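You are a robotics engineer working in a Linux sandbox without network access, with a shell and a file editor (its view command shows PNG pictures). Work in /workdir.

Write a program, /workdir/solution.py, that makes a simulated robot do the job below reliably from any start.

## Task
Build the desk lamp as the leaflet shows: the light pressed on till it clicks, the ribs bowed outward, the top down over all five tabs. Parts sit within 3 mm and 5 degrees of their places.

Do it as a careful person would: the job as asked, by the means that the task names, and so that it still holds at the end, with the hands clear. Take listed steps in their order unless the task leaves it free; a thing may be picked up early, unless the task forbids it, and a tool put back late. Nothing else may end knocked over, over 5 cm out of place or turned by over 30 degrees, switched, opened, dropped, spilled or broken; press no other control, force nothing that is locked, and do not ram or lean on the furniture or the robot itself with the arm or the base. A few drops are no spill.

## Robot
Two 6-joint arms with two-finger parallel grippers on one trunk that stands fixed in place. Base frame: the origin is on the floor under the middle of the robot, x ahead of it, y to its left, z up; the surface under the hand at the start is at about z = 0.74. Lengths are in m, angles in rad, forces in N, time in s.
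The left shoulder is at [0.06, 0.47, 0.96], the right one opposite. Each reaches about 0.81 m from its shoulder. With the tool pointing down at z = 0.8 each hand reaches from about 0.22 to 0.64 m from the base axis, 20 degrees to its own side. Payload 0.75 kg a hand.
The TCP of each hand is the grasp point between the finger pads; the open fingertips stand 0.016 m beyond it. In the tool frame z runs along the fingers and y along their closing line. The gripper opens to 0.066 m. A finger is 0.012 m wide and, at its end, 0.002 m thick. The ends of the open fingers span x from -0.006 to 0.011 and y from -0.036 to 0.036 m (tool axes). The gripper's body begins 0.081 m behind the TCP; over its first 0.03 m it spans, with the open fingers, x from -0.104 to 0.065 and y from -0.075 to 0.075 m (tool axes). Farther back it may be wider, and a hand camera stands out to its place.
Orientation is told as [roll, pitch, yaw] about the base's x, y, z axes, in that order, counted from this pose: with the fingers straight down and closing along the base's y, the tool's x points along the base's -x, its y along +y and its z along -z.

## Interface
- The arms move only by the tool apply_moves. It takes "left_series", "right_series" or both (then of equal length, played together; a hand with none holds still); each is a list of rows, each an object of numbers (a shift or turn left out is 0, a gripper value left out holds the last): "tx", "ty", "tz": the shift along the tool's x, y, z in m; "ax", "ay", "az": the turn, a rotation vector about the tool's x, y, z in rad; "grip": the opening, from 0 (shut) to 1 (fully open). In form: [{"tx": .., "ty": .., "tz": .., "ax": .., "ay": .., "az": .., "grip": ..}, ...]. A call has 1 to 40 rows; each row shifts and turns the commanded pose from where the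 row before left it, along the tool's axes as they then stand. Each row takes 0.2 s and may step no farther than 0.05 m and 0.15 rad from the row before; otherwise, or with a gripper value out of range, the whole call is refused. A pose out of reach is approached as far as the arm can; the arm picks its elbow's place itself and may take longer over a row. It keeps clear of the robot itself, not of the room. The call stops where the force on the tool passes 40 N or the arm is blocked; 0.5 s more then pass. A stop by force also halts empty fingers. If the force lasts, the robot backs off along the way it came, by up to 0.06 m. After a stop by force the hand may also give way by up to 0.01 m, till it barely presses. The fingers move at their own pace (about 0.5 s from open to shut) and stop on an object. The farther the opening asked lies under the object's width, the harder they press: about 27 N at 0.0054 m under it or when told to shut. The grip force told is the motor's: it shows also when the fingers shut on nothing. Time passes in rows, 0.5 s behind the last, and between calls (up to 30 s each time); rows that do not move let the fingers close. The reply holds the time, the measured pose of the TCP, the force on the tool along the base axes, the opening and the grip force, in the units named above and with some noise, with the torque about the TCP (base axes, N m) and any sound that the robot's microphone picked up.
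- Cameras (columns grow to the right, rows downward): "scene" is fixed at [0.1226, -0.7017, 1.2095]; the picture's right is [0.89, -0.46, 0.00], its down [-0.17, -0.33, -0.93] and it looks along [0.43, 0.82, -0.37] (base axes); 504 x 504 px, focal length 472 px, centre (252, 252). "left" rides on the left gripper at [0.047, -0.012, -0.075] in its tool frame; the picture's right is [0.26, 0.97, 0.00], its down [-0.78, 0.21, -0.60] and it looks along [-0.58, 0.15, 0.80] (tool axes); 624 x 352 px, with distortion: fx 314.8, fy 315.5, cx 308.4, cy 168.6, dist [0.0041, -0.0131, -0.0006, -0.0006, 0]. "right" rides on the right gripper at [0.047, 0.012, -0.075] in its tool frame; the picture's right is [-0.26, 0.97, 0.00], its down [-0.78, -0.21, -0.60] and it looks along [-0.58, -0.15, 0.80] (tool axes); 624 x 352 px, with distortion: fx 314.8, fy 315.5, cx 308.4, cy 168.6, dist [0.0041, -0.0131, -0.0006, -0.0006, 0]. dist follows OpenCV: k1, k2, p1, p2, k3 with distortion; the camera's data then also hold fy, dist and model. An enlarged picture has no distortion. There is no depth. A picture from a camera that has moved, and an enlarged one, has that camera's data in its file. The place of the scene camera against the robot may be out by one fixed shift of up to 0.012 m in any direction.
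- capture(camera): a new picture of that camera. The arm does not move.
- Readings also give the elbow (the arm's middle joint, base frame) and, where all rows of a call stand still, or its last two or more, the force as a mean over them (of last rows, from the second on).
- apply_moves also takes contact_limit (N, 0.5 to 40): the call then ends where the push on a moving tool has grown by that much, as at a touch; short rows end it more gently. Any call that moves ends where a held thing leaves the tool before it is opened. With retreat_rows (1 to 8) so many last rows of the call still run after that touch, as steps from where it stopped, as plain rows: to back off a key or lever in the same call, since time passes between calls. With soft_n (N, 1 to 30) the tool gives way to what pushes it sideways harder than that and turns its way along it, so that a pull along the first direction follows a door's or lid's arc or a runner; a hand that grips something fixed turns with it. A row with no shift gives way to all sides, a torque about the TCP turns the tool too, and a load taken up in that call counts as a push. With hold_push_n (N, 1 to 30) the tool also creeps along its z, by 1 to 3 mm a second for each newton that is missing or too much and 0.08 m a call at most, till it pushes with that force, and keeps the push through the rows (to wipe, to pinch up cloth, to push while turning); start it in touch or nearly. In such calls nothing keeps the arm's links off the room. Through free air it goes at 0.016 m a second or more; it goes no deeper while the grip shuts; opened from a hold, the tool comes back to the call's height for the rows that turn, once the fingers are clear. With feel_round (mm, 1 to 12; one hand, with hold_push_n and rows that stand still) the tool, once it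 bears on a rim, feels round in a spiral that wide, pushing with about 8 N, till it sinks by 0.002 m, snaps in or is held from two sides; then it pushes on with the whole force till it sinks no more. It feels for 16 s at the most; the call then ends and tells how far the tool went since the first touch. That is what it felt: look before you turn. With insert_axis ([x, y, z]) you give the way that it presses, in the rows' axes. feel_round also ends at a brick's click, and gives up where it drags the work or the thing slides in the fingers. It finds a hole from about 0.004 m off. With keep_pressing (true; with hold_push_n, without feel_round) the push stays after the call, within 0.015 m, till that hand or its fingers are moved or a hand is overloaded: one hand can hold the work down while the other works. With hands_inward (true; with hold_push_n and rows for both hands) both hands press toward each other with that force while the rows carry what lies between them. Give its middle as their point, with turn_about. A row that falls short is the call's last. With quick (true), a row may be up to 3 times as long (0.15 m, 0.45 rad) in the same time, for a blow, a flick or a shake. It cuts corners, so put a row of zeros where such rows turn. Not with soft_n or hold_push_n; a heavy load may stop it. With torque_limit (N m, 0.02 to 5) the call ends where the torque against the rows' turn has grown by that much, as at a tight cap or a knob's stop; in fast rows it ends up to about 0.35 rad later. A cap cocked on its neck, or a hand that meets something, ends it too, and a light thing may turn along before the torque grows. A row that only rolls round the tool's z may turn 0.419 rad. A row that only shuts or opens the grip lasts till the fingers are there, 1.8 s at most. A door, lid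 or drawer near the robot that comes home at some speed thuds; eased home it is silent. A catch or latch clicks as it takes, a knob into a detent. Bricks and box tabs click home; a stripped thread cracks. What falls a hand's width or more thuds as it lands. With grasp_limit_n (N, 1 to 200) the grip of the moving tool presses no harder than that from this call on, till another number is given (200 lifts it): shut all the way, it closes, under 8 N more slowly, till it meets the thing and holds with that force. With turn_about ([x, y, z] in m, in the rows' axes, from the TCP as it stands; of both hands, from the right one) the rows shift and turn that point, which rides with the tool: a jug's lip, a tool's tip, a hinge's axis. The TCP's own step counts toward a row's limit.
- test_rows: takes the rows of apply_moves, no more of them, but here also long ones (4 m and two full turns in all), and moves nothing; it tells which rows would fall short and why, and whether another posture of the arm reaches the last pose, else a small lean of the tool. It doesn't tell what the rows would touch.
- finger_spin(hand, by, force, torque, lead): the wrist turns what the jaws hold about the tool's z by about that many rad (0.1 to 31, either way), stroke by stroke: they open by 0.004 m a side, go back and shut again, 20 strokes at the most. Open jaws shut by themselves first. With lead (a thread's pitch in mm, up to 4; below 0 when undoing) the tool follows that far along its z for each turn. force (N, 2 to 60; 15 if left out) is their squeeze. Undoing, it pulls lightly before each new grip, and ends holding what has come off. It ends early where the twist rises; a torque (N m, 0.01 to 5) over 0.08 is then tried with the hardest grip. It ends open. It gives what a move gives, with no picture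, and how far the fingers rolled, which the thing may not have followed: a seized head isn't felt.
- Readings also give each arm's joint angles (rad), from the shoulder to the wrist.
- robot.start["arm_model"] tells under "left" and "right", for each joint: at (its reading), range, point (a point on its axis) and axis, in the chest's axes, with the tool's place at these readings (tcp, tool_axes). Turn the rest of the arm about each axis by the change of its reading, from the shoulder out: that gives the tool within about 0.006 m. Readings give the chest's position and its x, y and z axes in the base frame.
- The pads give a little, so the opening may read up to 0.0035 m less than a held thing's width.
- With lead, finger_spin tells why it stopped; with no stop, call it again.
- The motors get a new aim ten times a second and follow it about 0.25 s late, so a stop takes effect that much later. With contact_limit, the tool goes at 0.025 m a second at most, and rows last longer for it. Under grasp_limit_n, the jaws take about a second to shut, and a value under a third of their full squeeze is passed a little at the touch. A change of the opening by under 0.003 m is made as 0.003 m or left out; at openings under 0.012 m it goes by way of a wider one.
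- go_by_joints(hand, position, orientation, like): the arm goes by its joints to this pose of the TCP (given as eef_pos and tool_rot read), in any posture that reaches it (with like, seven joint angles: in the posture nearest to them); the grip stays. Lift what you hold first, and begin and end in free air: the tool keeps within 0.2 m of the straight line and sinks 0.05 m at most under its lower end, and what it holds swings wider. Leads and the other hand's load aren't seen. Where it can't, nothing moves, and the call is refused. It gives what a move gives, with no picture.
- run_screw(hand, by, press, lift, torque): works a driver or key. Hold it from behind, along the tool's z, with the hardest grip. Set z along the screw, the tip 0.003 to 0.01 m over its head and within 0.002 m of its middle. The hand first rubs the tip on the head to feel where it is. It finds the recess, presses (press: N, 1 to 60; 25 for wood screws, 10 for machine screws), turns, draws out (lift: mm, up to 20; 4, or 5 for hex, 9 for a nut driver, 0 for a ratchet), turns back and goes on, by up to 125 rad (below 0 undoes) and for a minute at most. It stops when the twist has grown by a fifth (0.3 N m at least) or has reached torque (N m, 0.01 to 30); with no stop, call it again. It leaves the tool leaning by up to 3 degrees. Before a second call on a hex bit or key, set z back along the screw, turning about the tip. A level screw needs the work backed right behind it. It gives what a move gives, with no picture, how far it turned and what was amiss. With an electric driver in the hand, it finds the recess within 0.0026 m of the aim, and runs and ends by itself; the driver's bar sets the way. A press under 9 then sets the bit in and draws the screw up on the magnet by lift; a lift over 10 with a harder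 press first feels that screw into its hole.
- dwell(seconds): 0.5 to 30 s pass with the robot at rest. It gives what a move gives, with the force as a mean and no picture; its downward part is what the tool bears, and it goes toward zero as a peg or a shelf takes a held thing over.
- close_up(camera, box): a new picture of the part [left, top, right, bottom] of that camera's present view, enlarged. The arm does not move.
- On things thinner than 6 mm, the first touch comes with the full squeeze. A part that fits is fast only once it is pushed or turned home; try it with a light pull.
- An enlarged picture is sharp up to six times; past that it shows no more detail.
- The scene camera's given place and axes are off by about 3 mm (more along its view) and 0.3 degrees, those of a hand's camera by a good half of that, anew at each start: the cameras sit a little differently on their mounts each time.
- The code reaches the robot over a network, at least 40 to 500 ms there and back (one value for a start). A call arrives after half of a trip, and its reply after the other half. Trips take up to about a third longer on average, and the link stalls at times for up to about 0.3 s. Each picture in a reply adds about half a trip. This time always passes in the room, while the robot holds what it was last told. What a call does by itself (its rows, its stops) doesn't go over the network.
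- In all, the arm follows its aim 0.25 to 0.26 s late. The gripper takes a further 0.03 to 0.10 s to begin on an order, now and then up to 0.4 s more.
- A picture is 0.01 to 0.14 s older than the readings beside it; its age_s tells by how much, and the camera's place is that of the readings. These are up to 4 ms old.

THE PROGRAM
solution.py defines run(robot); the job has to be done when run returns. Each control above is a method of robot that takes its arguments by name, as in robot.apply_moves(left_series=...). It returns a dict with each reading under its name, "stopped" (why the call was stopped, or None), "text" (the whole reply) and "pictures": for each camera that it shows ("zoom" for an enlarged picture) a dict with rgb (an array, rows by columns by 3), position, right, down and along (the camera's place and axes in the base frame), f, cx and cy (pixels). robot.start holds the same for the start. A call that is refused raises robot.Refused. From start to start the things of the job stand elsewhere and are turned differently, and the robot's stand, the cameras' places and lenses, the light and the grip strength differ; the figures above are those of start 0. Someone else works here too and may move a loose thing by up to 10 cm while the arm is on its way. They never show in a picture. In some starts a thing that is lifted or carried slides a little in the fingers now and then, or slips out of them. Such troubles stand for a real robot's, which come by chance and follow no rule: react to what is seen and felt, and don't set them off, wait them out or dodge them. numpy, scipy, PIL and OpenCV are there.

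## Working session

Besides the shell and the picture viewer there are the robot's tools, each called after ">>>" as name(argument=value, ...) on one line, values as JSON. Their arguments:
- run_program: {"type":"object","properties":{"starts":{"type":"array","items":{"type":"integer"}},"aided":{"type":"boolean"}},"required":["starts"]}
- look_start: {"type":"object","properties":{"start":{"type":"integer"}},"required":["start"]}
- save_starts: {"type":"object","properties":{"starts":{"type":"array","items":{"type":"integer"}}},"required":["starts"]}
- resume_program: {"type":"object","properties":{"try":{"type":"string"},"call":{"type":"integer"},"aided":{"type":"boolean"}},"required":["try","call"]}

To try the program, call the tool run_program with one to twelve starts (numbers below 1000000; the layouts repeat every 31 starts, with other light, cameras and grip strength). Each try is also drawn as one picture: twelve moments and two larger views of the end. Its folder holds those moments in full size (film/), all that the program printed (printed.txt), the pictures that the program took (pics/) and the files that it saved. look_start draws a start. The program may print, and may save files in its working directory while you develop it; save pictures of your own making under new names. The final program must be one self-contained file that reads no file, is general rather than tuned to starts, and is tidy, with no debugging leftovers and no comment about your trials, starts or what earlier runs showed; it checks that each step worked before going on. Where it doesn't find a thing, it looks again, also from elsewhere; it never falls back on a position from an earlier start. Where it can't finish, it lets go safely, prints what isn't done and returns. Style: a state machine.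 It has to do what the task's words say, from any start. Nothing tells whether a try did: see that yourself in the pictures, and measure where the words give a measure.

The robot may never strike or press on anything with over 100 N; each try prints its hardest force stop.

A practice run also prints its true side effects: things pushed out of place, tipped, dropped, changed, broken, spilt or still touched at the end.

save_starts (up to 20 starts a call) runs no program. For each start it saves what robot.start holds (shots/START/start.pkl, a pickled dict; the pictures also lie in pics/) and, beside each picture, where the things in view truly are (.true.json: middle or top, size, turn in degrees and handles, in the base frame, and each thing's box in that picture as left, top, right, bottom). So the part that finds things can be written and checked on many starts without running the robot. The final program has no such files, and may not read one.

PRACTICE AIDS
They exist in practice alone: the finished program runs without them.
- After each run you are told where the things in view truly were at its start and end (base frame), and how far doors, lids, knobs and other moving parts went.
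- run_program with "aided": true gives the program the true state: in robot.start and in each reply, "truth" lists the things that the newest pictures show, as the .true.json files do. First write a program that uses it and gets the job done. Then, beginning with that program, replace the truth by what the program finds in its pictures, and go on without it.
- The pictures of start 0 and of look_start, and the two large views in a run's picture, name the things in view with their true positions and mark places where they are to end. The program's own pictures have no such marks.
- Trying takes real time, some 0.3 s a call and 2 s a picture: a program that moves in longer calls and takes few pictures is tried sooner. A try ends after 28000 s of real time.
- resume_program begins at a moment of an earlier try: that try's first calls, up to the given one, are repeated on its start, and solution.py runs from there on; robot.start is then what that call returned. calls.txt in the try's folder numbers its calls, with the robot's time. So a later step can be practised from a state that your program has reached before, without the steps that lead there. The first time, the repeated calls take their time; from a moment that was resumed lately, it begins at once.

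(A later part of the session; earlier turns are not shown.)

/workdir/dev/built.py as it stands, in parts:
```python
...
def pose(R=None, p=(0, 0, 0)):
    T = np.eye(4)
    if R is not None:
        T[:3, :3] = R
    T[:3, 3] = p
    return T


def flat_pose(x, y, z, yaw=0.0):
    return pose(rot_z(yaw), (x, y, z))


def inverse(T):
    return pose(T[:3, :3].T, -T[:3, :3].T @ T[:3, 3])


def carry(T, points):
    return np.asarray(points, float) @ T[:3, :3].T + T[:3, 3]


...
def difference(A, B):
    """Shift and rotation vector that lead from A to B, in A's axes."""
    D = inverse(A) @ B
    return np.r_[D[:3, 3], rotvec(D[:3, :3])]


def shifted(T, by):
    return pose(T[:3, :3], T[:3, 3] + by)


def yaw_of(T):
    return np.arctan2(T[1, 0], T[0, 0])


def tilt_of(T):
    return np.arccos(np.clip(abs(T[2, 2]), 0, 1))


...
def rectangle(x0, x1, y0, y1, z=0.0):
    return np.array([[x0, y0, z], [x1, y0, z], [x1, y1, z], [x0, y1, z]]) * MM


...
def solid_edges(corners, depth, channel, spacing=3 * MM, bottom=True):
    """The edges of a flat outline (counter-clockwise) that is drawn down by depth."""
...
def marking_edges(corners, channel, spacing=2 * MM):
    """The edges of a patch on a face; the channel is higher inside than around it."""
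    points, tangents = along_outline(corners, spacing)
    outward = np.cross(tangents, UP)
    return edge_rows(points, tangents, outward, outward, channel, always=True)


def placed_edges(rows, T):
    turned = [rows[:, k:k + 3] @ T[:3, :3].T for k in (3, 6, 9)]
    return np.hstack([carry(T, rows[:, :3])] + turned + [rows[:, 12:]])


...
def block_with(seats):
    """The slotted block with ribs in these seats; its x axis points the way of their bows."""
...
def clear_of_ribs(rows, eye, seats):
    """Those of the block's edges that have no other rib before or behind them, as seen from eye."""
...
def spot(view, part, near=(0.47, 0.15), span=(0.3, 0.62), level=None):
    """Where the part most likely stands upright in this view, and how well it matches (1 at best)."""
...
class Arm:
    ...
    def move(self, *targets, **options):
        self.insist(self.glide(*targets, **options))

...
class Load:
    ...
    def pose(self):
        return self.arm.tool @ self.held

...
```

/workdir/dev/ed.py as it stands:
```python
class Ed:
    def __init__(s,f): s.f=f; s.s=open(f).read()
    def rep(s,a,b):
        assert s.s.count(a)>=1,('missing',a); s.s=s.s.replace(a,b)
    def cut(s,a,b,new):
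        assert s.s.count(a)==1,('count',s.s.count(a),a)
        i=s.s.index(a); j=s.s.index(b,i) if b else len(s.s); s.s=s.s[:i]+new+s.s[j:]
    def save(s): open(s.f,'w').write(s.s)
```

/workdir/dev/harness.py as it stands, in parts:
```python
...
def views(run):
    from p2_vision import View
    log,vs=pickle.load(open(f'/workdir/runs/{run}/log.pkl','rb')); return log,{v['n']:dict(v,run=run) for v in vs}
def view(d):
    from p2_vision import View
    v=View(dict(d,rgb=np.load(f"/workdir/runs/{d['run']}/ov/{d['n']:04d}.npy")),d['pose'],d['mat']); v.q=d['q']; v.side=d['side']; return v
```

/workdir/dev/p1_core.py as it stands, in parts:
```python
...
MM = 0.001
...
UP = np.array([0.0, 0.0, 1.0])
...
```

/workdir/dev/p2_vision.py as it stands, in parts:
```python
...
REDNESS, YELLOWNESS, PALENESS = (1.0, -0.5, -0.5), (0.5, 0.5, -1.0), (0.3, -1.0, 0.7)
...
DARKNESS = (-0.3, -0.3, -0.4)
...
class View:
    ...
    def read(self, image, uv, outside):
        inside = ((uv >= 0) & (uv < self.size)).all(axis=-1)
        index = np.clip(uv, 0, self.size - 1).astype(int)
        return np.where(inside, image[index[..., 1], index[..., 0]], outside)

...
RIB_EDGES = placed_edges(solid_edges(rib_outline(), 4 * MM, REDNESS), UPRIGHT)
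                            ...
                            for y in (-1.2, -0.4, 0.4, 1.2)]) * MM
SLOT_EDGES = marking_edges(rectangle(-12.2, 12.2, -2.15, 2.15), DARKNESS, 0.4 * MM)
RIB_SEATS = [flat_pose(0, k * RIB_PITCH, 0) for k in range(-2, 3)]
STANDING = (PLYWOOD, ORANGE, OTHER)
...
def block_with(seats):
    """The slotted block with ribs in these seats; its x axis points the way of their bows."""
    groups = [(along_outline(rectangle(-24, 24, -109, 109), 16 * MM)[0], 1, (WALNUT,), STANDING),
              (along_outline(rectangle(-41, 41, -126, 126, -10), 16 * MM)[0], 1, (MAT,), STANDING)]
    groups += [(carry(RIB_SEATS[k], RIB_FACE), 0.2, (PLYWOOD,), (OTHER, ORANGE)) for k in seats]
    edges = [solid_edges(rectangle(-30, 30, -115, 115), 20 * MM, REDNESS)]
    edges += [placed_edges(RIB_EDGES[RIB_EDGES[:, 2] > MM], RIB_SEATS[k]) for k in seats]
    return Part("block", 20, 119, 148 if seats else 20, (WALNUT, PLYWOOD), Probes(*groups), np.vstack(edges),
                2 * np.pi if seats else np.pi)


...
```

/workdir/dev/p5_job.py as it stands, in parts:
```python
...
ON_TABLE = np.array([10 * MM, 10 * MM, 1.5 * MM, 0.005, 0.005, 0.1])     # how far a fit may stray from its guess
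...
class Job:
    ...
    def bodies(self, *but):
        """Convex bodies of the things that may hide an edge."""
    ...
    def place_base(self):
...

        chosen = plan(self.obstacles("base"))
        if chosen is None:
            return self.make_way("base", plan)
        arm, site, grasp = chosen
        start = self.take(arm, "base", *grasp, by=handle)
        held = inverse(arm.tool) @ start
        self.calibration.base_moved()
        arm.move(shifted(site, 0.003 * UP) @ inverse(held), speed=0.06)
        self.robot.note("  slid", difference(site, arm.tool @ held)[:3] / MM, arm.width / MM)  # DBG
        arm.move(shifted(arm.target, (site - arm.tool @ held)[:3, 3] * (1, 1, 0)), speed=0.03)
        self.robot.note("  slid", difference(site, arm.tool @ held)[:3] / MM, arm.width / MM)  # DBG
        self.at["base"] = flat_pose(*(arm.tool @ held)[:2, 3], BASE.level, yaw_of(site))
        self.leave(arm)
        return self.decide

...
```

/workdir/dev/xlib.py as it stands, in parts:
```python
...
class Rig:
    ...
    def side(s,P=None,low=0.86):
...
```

```bash
cd /workdir && cat dev/dbg.py; python3 - <<'E'
import cv2,numpy as np
a=cv2.imread('runs/048_start51/ov/0370.jpg'); b=cv2.imread('runs/048_start50/ov/0335.jpg'); print(a.shape)
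def c(i,box): 
    x0,y0,x1,y1=box; s=i.shape[1]/624
    return cv2.resize(i[int(y0*s):int(y1*s),int(x0*s):int(x1*s)],(1240,int(1240*(y1-y0)/(x1-x0))),interpolation=cv2.INTER_CUBIC)
cv2.imwrite('my/m1.png',np.vstack([c(a,(90,10,440,190)),c(b,(90,10,440,190))]))
E
```

```text
from p2_vision import *
PAL=np.array([(128,0,128),(0,160,0),(140,70,30),(230,200,120),(255,120,0),(255,255,0),(255,255,255),(0,0,0),(0,0,255)],np.uint8)
def label_img(v):
    o=PAL[v.labels].copy(); o[v.hidden]=(o[v.hidden]//2+(0,0,70)); return o
def overlay(v,k=1,crop=None):
    im=np.clip(v.colour*[165,180,150],0,255).astype(np.uint8)
    im=cv2.resize(im,None,fx=k,fy=k,interpolation=cv2.INTER_CUBIC)
    noise=max(0.7,v.focal[0]/900)
    for places,miss,uv,*_ in getattr(v,'debug',[]):
        for p,m in zip(uv,miss):
            cv2.circle(im,(int(p[0]*k),int(p[1]*k)),0 if k<2 else 1,(0,0,255) if abs(m)<1.5*noise else (255,0,0),-1)
    return im
def mark(im,v,P,col=(255,0,255),k=1):
    for p in v.project(np.atleast_2d(P)): cv2.circle(im,(int(p[0]*k),int(p[1]*k)),1,col,-1)
def sheet(ims,cols,out='/workdir/my/m1.png'):
    h=max(i.shape[0] for i in ims); w=max(i.shape[1] for i in ims); rows=-(-len(ims)//cols)
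    W=np.zeros((rows*h,cols*w,3),np.uint8)
    for k,i in enumerate(ims): W[k//cols*h:k//cols*h+i.shape[0],k%cols*w:k%cols*w+i.shape[1]]=i
    cv2.imwrite(out,W[...,::-1])
def text(im,s,y=15): cv2.putText(im,s,(4,y),0,0.5,(255,255,255),3); cv2.putText(im,s,(4,y),0,0.5,(200,0,0),1)
NAMES={'base':'lamp base','top':'lamp top','light':'puck light','tube':'shade tube','block':'slotted block'}
(350, 624, 3)
```

View /workdir/my/m1.png

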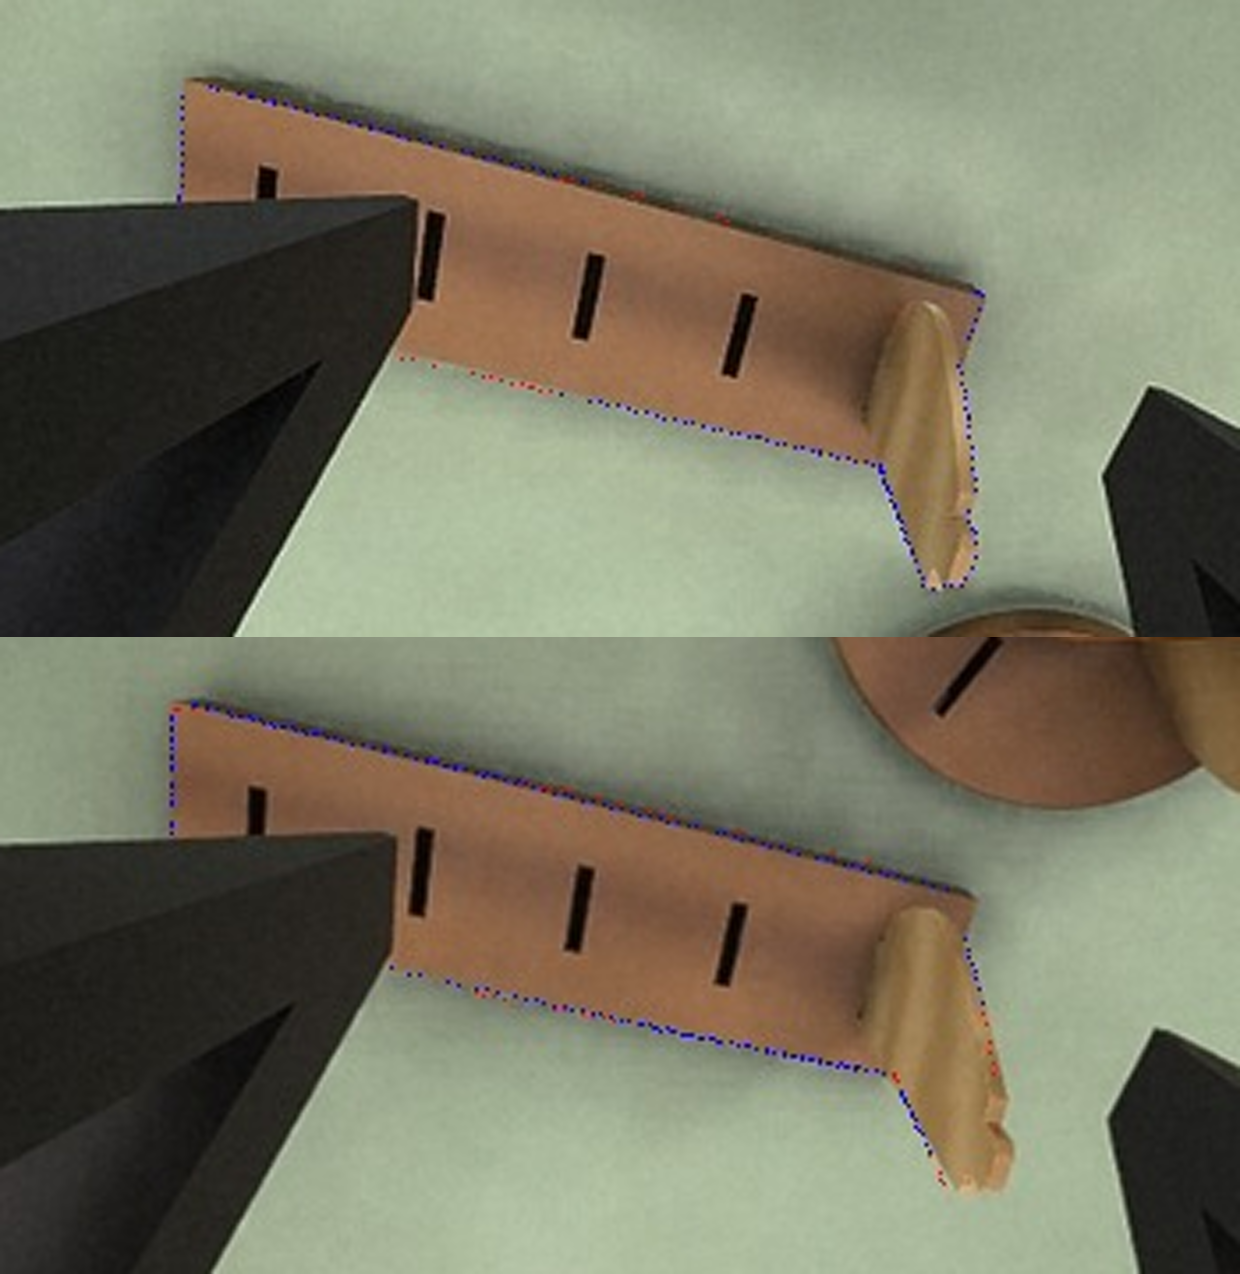

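```bash
cd /workdir/dev && cat > t24.py <<'E'
import sys; sys.path.insert(0,'/workdir/dev')
from p5_job import *
import harness,dbg,glob,pickle,re,os
np.set_printoptions(suppress=True,linewidth=220,precision=1)
def load(f):
    u=pickle.Unpickler(open(f,'rb')); u.persistent_load=lambda i:None
    return u.load()[0]
def model(seats,kind,w=4.3,l=24.4):
    top=marking_edges(rectangle(-30,30,-115,115),REDNESS,3*MM)
    solid=solid_edges(rectangle(-30, 30, -115, 115), 20 * MM, REDNESS)
    ribs=[placed_edges(RIB_EDGES[RIB_EDGES[:, 2] > MM], RIB_SEATS[k]) for k in seats]
    slots=[placed_edges(marking_edges(rectangle(-l/2,l/2,-w/2,w/2),np.negative(REDNESS)),RIB_SEATS[k]) for k in range(5) if k not in seats]
    return np.vstack({'a':[solid]+ribs,'b':[top]+ribs+slots,'c':[top,solid[solid[:,2]<-MM]]+ribs+slots}[kind])
res=[]
for run in sys.argv[1:]:
    log,vs=harness.views(run); cks=sorted(glob.glob(f'/workdir/runs/{run}/ck_*.pkl')); slid=False; prev=None
    for line in open(f'/workdir/runs/{run}/notes.txt'):
        if ' == ' in line: slid=False; prev=None
        if 'slid block' in line: slid=True
        if 'measure block' not in line or slid: continue
        n=int(line.split('|')[0]); ck=[c for c in cks if int(c.split('ck_')[1][:4])<n and 'decide' not in c][-1]; job=load(ck)
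        v=harness.view(vs[n]); before=job.at['block'] if prev is None else prev; out=[]
        for kind in 'abc':
            edges=clear_of_ribs(model(job.seats,kind),carry(inverse(before),v.pose[:3,3]),job.seats)
            part=block_with(job.seats)
            if kind=='a':
                spotted,match=spot(v,part,before[:2,3],(0.035,0.035),before[2,3])
            fits=[fit(v,edges,T,ON_TABLE,5*MM,job.bodies('block')) for T in (before,spotted)]
            T,share,count=max(fits,key=lambda r:r[2])
            d=difference(before,T); out.append('%.2f %3d %-16s %.1f'%(share,count,d[:3]/MM,tilt_of(T)/DEG))
            if kind=='b': prev=flat_pose(*T[:2,3],before[2,3],yaw_of(T))
        print(run,n,v.side[0],len(job.seats),' | '.join(out))
E
python3 t24.py 048_start50 048_start33 048_start56 & python3 t24.py 048_start52 048_start57 048_start55 > /tmp/o2; wait; cat /tmp/o2
```

```text
048_start50 185 r 5 0.65 381 [-0.5 -0.   0.9] 0.8 | 0.59 337 [0.6 0.1 1. ]    0.3 | 0.62 410 [-0.3  0.   1. ] 0.6
048_start50 188 r 5 0.71  71 [-2.3  1.1  1.8] 0.3 | 0.67  72 [-2.4  1.3  1.7] 0.3 | 0.72  80 [-2.4  1.3  1.7] 0.3
048_start50 190 r 5 0.76  72 [ 0.1 -0.2  2.2] 0.2 | 0.68  72 [-0.2  0.   2. ] 0.3 | 0.73  82 [-0.2  0.   2. ] 0.3
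048_start50 192 r 5 0.77  74 [ 0.1 -0.5  2.4] 0.3 | 0.67  68 [-0.1 -0.3  2.3] 0.3 | 0.72  83 [ 0.1 -0.5  2.5] 0.3
048_start50 206 l 5 0.64 300 [ 2.6 -3.   0.4] 0.6 | 0.69 317 [ 3.2 -3.   0.7] 0.4 | 0.66 363 [ 2.9 -3.   0.6] 0.5
048_start50 243 l 4 0.69 310 [0.4 0.2 0.5]    0.5 | 0.72 335 [0.9 0.4 0.9]    0.4 | 0.71 393 [0.7 0.3 0.6]    0.5
048_start50 274 l 3 0.44 165 [ 0.3 -0.5 -0.1] 0.7 | 0.69 291 [ 2.3 -0.   1.6] 0.4 | 0.57 292 [ 2.3 -0.   1.5] 0.5
048_start50 304 l 2 0.51 175 [-1.  -1.6 -6.8] 0.2 | 0.65 250 [3.  0.3 2.4]    0.6 | 0.51 243 [3.  0.3 2.4]    0.6
048_start50 335 l 1 0.53 132 [ 2.6  4.8 -6.7] 0.1 | 0.70 233 [6.4 1.5 2.5]    0.5 | 0.56 237 [6.4 1.5 2.3]    0.5
048_start50 364 l 1 0.29  72 [-1.1 -1.2  6.5] 0.9 | 0.67 216 [-0.7  2.3  2. ] 0.4 | 0.54 221 [-0.7  2.3  1.9] 0.4
048_start50 423 r 0 0.93 163 [2.1 3.  1.8]    0.0 | 0.95 298 [2.1 3.2 1.9]    0.0 | 0.96 304 [2.1 3.2 1.8]    0.0
048_start50 426 r 0 0.97 168 [-4.7  1.9 -0.1] 0.2 | 0.84 268 [-4.6  2.3 -0.1] 0.2 | 0.84 270 [-4.6  2.3 -0.1] 0.2
048_start50 428 r 0 0.98 177 [-0.3 -0.9  0.3] 0.1 | 0.86 285 [-0.3 -0.5  0.4] 0.2 | 0.84 284 [-0.3 -0.6  0.3] 0.2
048_start50 430 r 0 0.99 188 [-0.1 -0.6  0.7] 0.1 | 0.78 261 [-0.1 -0.3  0.7] 0.3 | 0.78 273 [-0.  -0.5  0.7] 0.4
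048_start33 165 r 5 0.65 393 [ 2.1 -1.1  2.3] 0.6 | 0.70 411 [ 2.6 -1.1  2.4] 0.4 | 0.66 446 [ 2.4 -1.1  2.3] 0.6
048_start33 168 r 5 0.73  69 [0.3 0.5 2.1]    0.4 | 0.73  69 [0.3 0.6 2.1]    0.4 | 0.74  71 [0.3 0.6 2. ]    0.4
048_start33 170 r 5 0.74  77 [0.3 0.4 2.1]    0.4 | 0.69  79 [-0.2  0.6  1.8] 0.5 | 0.70  84 [-0.2  0.6  1.8] 0.5
048_start33 172 r 5 0.73  70 [0.7 0.2 1.9]    0.4 | 0.64  69 [0.5 0.1 1.9]    0.4 | 0.64  74 [0.5 0.2 1.9]    0.4
048_start33 186 l 5 0.68 316 [-1.6 -2.4  2. ] 0.5 | 0.68 308 [-1.2 -2.3  2.2] 0.3 | 0.67 363 [-1.4 -2.4  2. ] 0.4
048_start33 217 l 4 0.47 208 [-0.2  0.   2. ] 0.6 | 0.61 277 [0.3 0.  2.6]    0.4 | 0.52 281 [0.3 0.  2.6]    0.4
048_start33 246 l 3 0.54 201 [-1.6 -2.  -0.5] 0.8 | 0.72 299 [ 0.7 -0.3  2.4] 0.3 | 0.59 300 [ 0.6 -0.3  2.4] 0.4
048_start33 274 l 2 0.56 185 [ 0.4 -0.6 -1.3] 0.4 | 0.74 277 [2.6 0.6 2.2]    0.3 | 0.62 286 [2.5 0.6 2. ]    0.4
048_start33 304 l 1 0.71 170 [-1.3 -3.8 -6.4] 0.3 | 0.82 244 [ 2.7 -1.1  2.9] 0.4 | 0.65 249 [ 2.7 -1.1  2.8] 0.4
048_start33 361 r 0 0.81 166 [5.1 2.8 0.8]    0.2 | 0.98 327 [6.5 3.9 3.1]    0.3 | 0.85 375 [6.  3.4 1.9]    0.7
048_start33 364 r 0 0.98 160 [ 1.6 -2.8  0.8] 0.4 | 0.95 286 [ 1.5 -2.9  0.8] 0.4 | 0.95 286 [ 1.5 -2.9  0.8] 0.4
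048_start33 366 r 0 0.97 171 [-0.3  0.5  1. ] 0.5 | 0.91 294 [-0.3  0.1  1.1] 0.5 | 0.91 300 [-0.3  0.1  1.1] 0.5
048_start33 368 r 0 0.96 178 [0.1 0.8 0.9]    0.4 | 0.87 287 [0.  0.3 0.9]    0.4 | 0.87 299 [0.  0.6 0.8]    0.5
048_start56 165 r 5 0.53 318 [ 1.6 -0.3  1. ] 0.6 | 0.60 355 [ 2.4 -0.2  1.1] 0.2 | 0.53 363 [ 2.2 -0.2  1.1] 0.3
048_start56 168 r 5 0.79  69 [1.8 0.7 1.8]    0.2 | 0.80  70 [1.7 0.7 1.8]    0.2 | 0.79  69 [1.8 0.7 1.8]    0.2
048_start56 170 r 5 0.83  89 [ 0.3 -0.3  2.2] 0.2 | 0.82  95 [ 0.2 -0.2  2.2] 0.2 | 0.80  96 [ 0.2 -0.2  2.2] 0.2
048_start56 172 r 5 0.78  74 [-0.   0.2  2.3] 0.1 | 0.81  88 [0.  0.2 2.4]    0.1 | 0.82  94 [0.  0.3 2.4]    0.1
048_start56 186 l 5 0.49 239 [12.   7.7  3. ] 1.6 | 0.58 277 [14.6  7.9  2. ] 0.1 | 0.49 282 [14.5  7.9  2. ] 0.1
048_start56 217 l 4 0.47 211 [ 1.7 -0.5  1.2] 0.9 | 0.59 273 [ 3.2 -0.5  1.8] 0.2 | 0.50 275 [ 3.1 -0.5  1.5] 0.2
048_start56 270 l 3 0.47 179 [ 0.4 -0.7  1.5] 0.8 | 0.64 273 [ 2.2 -0.5  2.4] 0.3 | 0.53 271 [ 2.1 -0.5  2.2] 0.3
048_start56 300 l 2 0.48 161 [ 0.2 -0.5  0.8] 0.7 | 0.72 280 [ 2.5 -0.3  2.4] 0.4 | 0.58 275 [ 2.4 -0.3  2.3] 0.4
048_start56 330 l 1 0.49 124 [-0.8 -0.2  0.2] 0.3 | 0.79 253 [ 1.4 -0.4  2.5] 0.5 | 0.62 255 [ 1.3 -0.3  2.5] 0.5
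048_start56 388 r 0 0.90 186 [-16.8 -13.8  -3.9] 0.7 | 0.96 320 [-14.4  -9.2   3.6] 0.2 | 0.76 335 [-14.4  -9.3   3.3] 0.3
048_start56 391 r 0 0.96 142 [-0.5  0.8  0.4] 0.3 | 0.89 230 [-0.5  2.1  0.4] 0.2 | 0.89 231 [-0.5  2.1  0.4] 0.2
048_start56 393 r 0 0.96 158 [0.9 0.1 0.4]    0.2 | 0.85 259 [0.9 0.3 0.5]    0.2 | 0.85 264 [0.9 0.3 0.4]    0.3
048_start56 395 r 0 0.95 170 [-0.6 -0.5  0.6] 0.1 | 0.81 250 [-0.6 -0.3  0.6] 0.1 | 0.81 264 [-0.6 -0.4  0.6] 0.1
048_start52 188 r 5 0.68 402 [0.2 0.7 0.2]    0.6 | 0.68 391 [0.8 0.8 0.3]    0.4 | 0.65 437 [0.4 0.7 0.1]    0.6
048_start52 191 r 5 0.84  68 [-0.8  2.  -0.5] 0.5 | 0.84  68 [-0.7  2.  -0.5] 0.5 | 0.84  68 [-0.8  2.  -0.5] 0.5
048_start52 193 r 5 0.76  84 [ 0.1  0.2 -0.6] 0.6 | 0.77  91 [-0.   0.2 -0.6] 0.6 | 0.76  93 [ 0.   0.3 -0.6] 0.6
048_start52 195 r 5 0.76  72 [ 0.8 -0.1  0.1] 0.6 | 0.67  72 [ 0.7 -0.1  0.1] 0.6 | 0.69  79 [ 0.7 -0.1  0.1] 0.6
048_start52 209 l 5 0.70 322 [ 0.1 -1.9  1.3] 0.5 | 0.72 322 [ 0.5 -1.8  1.4] 0.2 | 0.72 384 [ 0.3 -1.8  1.3] 0.4
048_start52 239 l 4 0.57 245 [-1.1 -1.6  2.2] 1.5 | 0.70 313 [ 1.1 -1.3  1.4] 0.2 | 0.59 320 [ 1.1 -1.3  1.2] 0.2
048_start52 268 l 3 0.51 187 [ 0.4 -0.8 -0. ] 1.3 | 0.73 301 [2.9 0.  1.4]    0.4 | 0.59 298 [2.9 0.  1.4]    0.4
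048_start52 297 l 2 0.51 164 [ 0.8 -1.8 -1.9] 0.6 | 0.77 283 [ 3.4 -0.4  1.6] 0.3 | 0.62 280 [ 3.4 -0.4  1.5] 0.3
048_start52 325 l 1 0.70 175 [-0.9 -2.7 -7.9] 0.2 | 0.83 264 [3.2 0.1 1. ]    0.4 | 0.65 267 [3.2 0.1 0.9]    0.4
048_start52 384 r 0 0.94 185 [ 2.  -0.8 -1.3] 0.4 | 0.95 309 [3.1 4.8 3.6]    0.1 | 0.95 397 [2.9 4.3 2.6]    0.9
048_start52 387 r 0 0.94 131 [ 0.  -2.1  3. ] 0.1 | 0.84 210 [-0. -0.  3.]    0.3 | 0.85 213 [-0.  0.  3.]    0.3
048_start52 389 r 0 0.98 166 [ 0.3 -0.3  2.8] 0.4 | 0.81 254 [ 0.3 -0.   2.8] 0.4 | 0.80 253 [ 0.3 -0.   2.8] 0.4
048_start52 391 r 0 0.96 175 [ 0.2 -0.2  2.8] 0.4 | 0.77 258 [ 0.2 -0.   2.8] 0.4 | 0.77 263 [ 0.2 -0.1  2.8] 0.4
048_start57 189 r 5 0.48 277 [-0.5 -0.7  2.7] 0.8 | 0.54 305 [ 0.1 -0.7  3.1] 0.5 | 0.46 305 [-0.1 -0.7  3.1] 0.7
048_start57 192 r 5 0.78  75 [-0.8  2.1  3. ] 0.7 | 0.78  75 [-0.8  2.1  3.1] 0.7 | 0.77  74 [-0.7  2.1  3.1] 0.7
048_start57 194 r 5 0.79  77 [0.2 0.8 3.2]    0.7 | 0.78  84 [-0.4  0.7  2.9] 0.7 | 0.75  85 [-0.3  1.   2.9] 0.7
048_start57 196 r 5 0.85  79 [ 0.3 -0.   2.9] 0.8 | 0.73  75 [0.5 0.1 3.3]    0.7 | 0.79  89 [0.5 0.2 3.2]    0.7
048_start57 210 l 5 0.64 300 [-0.5 -1.   1.4] 0.7 | 0.69 317 [ 0.1 -0.9  1.6] 0.4 | 0.62 341 [-0.2 -0.9  1.2] 0.6
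048_start57 242 l 4 0.49 215 [ 0.3 -1.4  1. ] 0.7 | 0.66 299 [ 0.9 -1.3  1.5] 0.2 | 0.56 303 [ 0.9 -1.3  1.4] 0.3
048_start57 273 l 3 0.49 184 [-0.8 -0.9  0.3] 0.6 | 0.70 295 [ 0.9 -0.2  2.2] 0.4 | 0.58 296 [ 0.9 -0.2  2.1] 0.3
048_start57 310 l 2 0.57 195 [-0.6 -0.6 -0.9] 0.6 | 0.74 284 [1.6 0.4 2. ]    0.4 | 0.61 290 [1.6 0.4 1.8]    0.4
048_start57 340 l 1 0.74 183 [-2.  -2.  -7.1] 0.4 | 0.82 243 [2.1 0.7 2.2]    0.5 | 0.65 248 [2.  0.7 2.2]    0.6
048_start57 419 r 0 0.95 195 [3.1 2.2 0.7]    0.5 | 0.95 316 [4.6 2.1 2.1]    0.6 | 0.89 378 [4.2 2.  1.7]    0.7
048_start57 422 r 0 0.97 162 [ 0.7 -2.   1.6] 0.5 | 0.83 254 [ 0.7 -2.8  1.6] 0.5 | 0.82 252 [ 0.7 -2.8  1.6] 0.5
048_start57 424 r 0 0.98 175 [0.5 0.7 1.6]    0.4 | 0.77 255 [0.4 0.2 1.5]    0.5 | 0.78 260 [0.4 0.2 1.5]    0.5
048_start57 426 r 0 0.95 173 [-0.4  0.4  1.5] 0.4 | 0.75 249 [-0.4 -0.1  1.5] 0.4 | 0.75 258 [-0.4  0.1  1.5] 0.5
048_start55 210 r 5 0.47 290 [-1.9  2.4  2. ] 0.8 | 0.54 326 [-0.9  2.3  1.8] 0.2 | 0.49 336 [-1.2  2.3  2. ] 0.4
048_start55 213 r 5 0.78  66 [1.3 0.6 1.5]    0.3 | 0.76  65 [1.3 0.6 1.5]    0.3 | 0.78  66 [1.3 0.6 1.5]    0.3
048_start55 215 r 5 0.79  74 [0.1 0.3 1.4]    0.3 | 0.83  85 [-0.3  0.4  1.2] 0.4 | 0.81  88 [-0.3  0.5  1.2] 0.4
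048_start55 217 r 5 0.75  65 [0.1 0.2 1.4]    0.5 | 0.76  76 [-0.2  0.3  1.4] 0.4 | 0.83  88 [-0.2  0.4  1.4] 0.5
048_start55 231 l 5 0.51 304 [-0.7 -2.9  1.3] 0.3 | 0.65 384 [-0.4 -2.8  1.4] 0.3 | 0.57 383 [-0.4 -2.8  1.4] 0.3
048_start55 263 l 4 0.51 228 [-1.8  0.4  2.2] 1.3 | 0.65 301 [0.2 0.6 1.6]    0.2 | 0.55 303 [0.2 0.6 1.7]    0.2
048_start55 294 l 3 0.51 190 [0.1 0.2 1.7]    1.1 | 0.69 285 [2.1 0.6 2.2]    0.3 | 0.58 290 [2.1 0.6 2.1]    0.3
048_start55 323 l 2 0.50 165 [-0.7 -2.   0.4] 0.9 | 0.74 286 [ 1.6 -1.4  2.3] 0.4 | 0.61 289 [ 1.6 -1.4  2.2] 0.4
048_start55 363 l 1 0.52 130 [-1.3  1.6  0.4] 0.8 | 0.85 271 [1.1 1.4 2.8]    0.5 | 0.66 269 [1.1 1.4 2.8]    0.5
048_start55 425 r 0 0.97 200 [2.6 0.5 1.6]    0.3 | 0.98 326 [3.7 0.3 2.7]    0.7 | 0.90 381 [3.5 0.3 2.4]    0.8
048_start55 428 r 0 0.95 157 [-0.5 -0.7  1.6] 0.4 | 0.85 257 [-0.5 -2.   1.7] 0.3 | 0.83 253 [-0.5 -2.   1.7] 0.3
048_start55 430 r 0 0.97 169 [-0.2  0.4  1.6] 0.3 | 0.79 255 [-0.2 -0.2  1.6] 0.3 | 0.79 259 [-0.2 -0.1  1.5] 0.3
048_start55 432 r 0 0.98 178 [0.1 0.4 1.4]    0.3 | 0.78 259 [ 0.1 -0.2  1.4] 0.3 | 0.77 263 [ 0.  -0.   1.4] 0.3
```

```bash
cd /workdir/dev && python3 - <<'E'
from ed import Ed
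e=Ed('p2_vision.py')
e.rep('''    edges = [solid_edges(rectangle(-30, 30, -115, 115), 20 * MM, REDNESS)]
    edges += [placed_edges(RIB_EDGES[RIB_EDGES[:, 2] > MM], RIB_SEATS[k]) for k in seats]
''','''    rib, slot = RIB_EDGES[RIB_EDGES[:, 2] > MM], marking_edges(SLOT, np.negative(REDNESS))
    edges = [marking_edges(rectangle(-30, 30, -115, 115), REDNESS, 3 * MM)]
    edges += [placed_edges(rib if k in seats else slot, T) for k, T in enumerate(RIB_SEATS)]
''')
e.rep('''SLOT_EDGES = marking_edges(rectangle(-12.2, 12.2, -2.15, 2.15), DARKNESS, 0.4 * MM)
''','''SLOT = rectangle(-12.2, 12.2, -2.15, 2.15)
SLOT_EDGES = marking_edges(SLOT, DARKNESS, 0.4 * MM)
''')
e.save()
e=Ed('p5_job.py')
e.rep("arm.move(shifted(site, 0.003 * UP) @ inverse(held), speed=0.06)","arm.move(shifted(site, 0.002 * UP) @ inverse(held), speed=0.06)")
e.save()
E
cat > summ.py <<'E'
#!/usr/bin/env python3
import sys,glob,re
for d in sorted(glob.glob(f'/workdir/runs/{sys.argv[1]}_start*'),key=lambda s:int(s.split('start')[1])):
    t=open(d+'/notes.txt').read(); s=int(d.split('start')[1])
    st=re.findall(r'stands (\S+)',t); se=re.findall(r'seated (\w+) (\S+) \d+ (\[.*?\])',t)
    print(s,'L%d'%(s%31),t.strip().split('\n')[-1][:40],'taps',t.count('sink 10.5'),t.count('sink 15.0'),t.count('sink 7.0'),'push',t.count('push 8'),'stands',' '.join(x[:4] for x in st),' '.join(f'{a} {b[:4]} {c}' for a,b,c in se))
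    for l in t.split('\n'):
        if 'TROUBLE' in l or 'REFUSED' in l or 'Traceback' in l or ('>>' in l and 'heard: snap' not in l): print('      ',l[:200])
E
chmod +x summ.py; ./summ.py 048 | tail -8
```

```text
       118|189 !! TROUBLE place_base the left arm fell short: stopped in row 23 (left hand): the held thing left the tool; the commanded pose is now the measured one
52 L21 401|753 == finish real 1174 taps 5 1 1 push 1 stands 0.94 0.97 0.95 0.96 0.96 tube 0.93 [0.25 0.33 1.08] top 0.53 [0.69 -0.17 -0.87]
53 L22 483|891 == finish real 1331 taps 7 1 2 push 1 stands 0.94 0.93 0.92 0.92 0.89 tube 0.95 [-0.25 -1.21 1.31] top 0.59 [-0.2 -1.6 -0.8]
54 L23 442|729 == finish real 1235 taps 7 1 1 push 1 stands 0.91 0.89 0.80 0.90 0.88 tube 0.96 [0.23 -0.63 0.94] top 0.61 [-0.06 -0.16 -0.87]
       55|88 !! TROUBLE place_base the light is not where it was
55 L24 442|801 == finish real 1205 taps 6 1 1 push 1 stands 0.90 0.95 0.94 0.94 0.93 tube 0.95 [1.5 1.1 1.5] top 0.62 [-0.05 -0.76 -0.84]
56 L25 405|696 == finish real 1162 taps 8 1 1 push 1 stands 0.74 0.86 0.80 0.67 0.78 tube 0.89 [-0.0 -0.3 1.6] top 0.62 [-0.20 -0.84 -0.89]
57 L26 436|834 == finish real 1274 taps 7 1 3 push 1 stands 0.90 0.95 0.94 0.96 0.97 tube 0.89 [-0.74 0.90 1.38] top 0.61 [-0.50 0.42 -1.16]
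```

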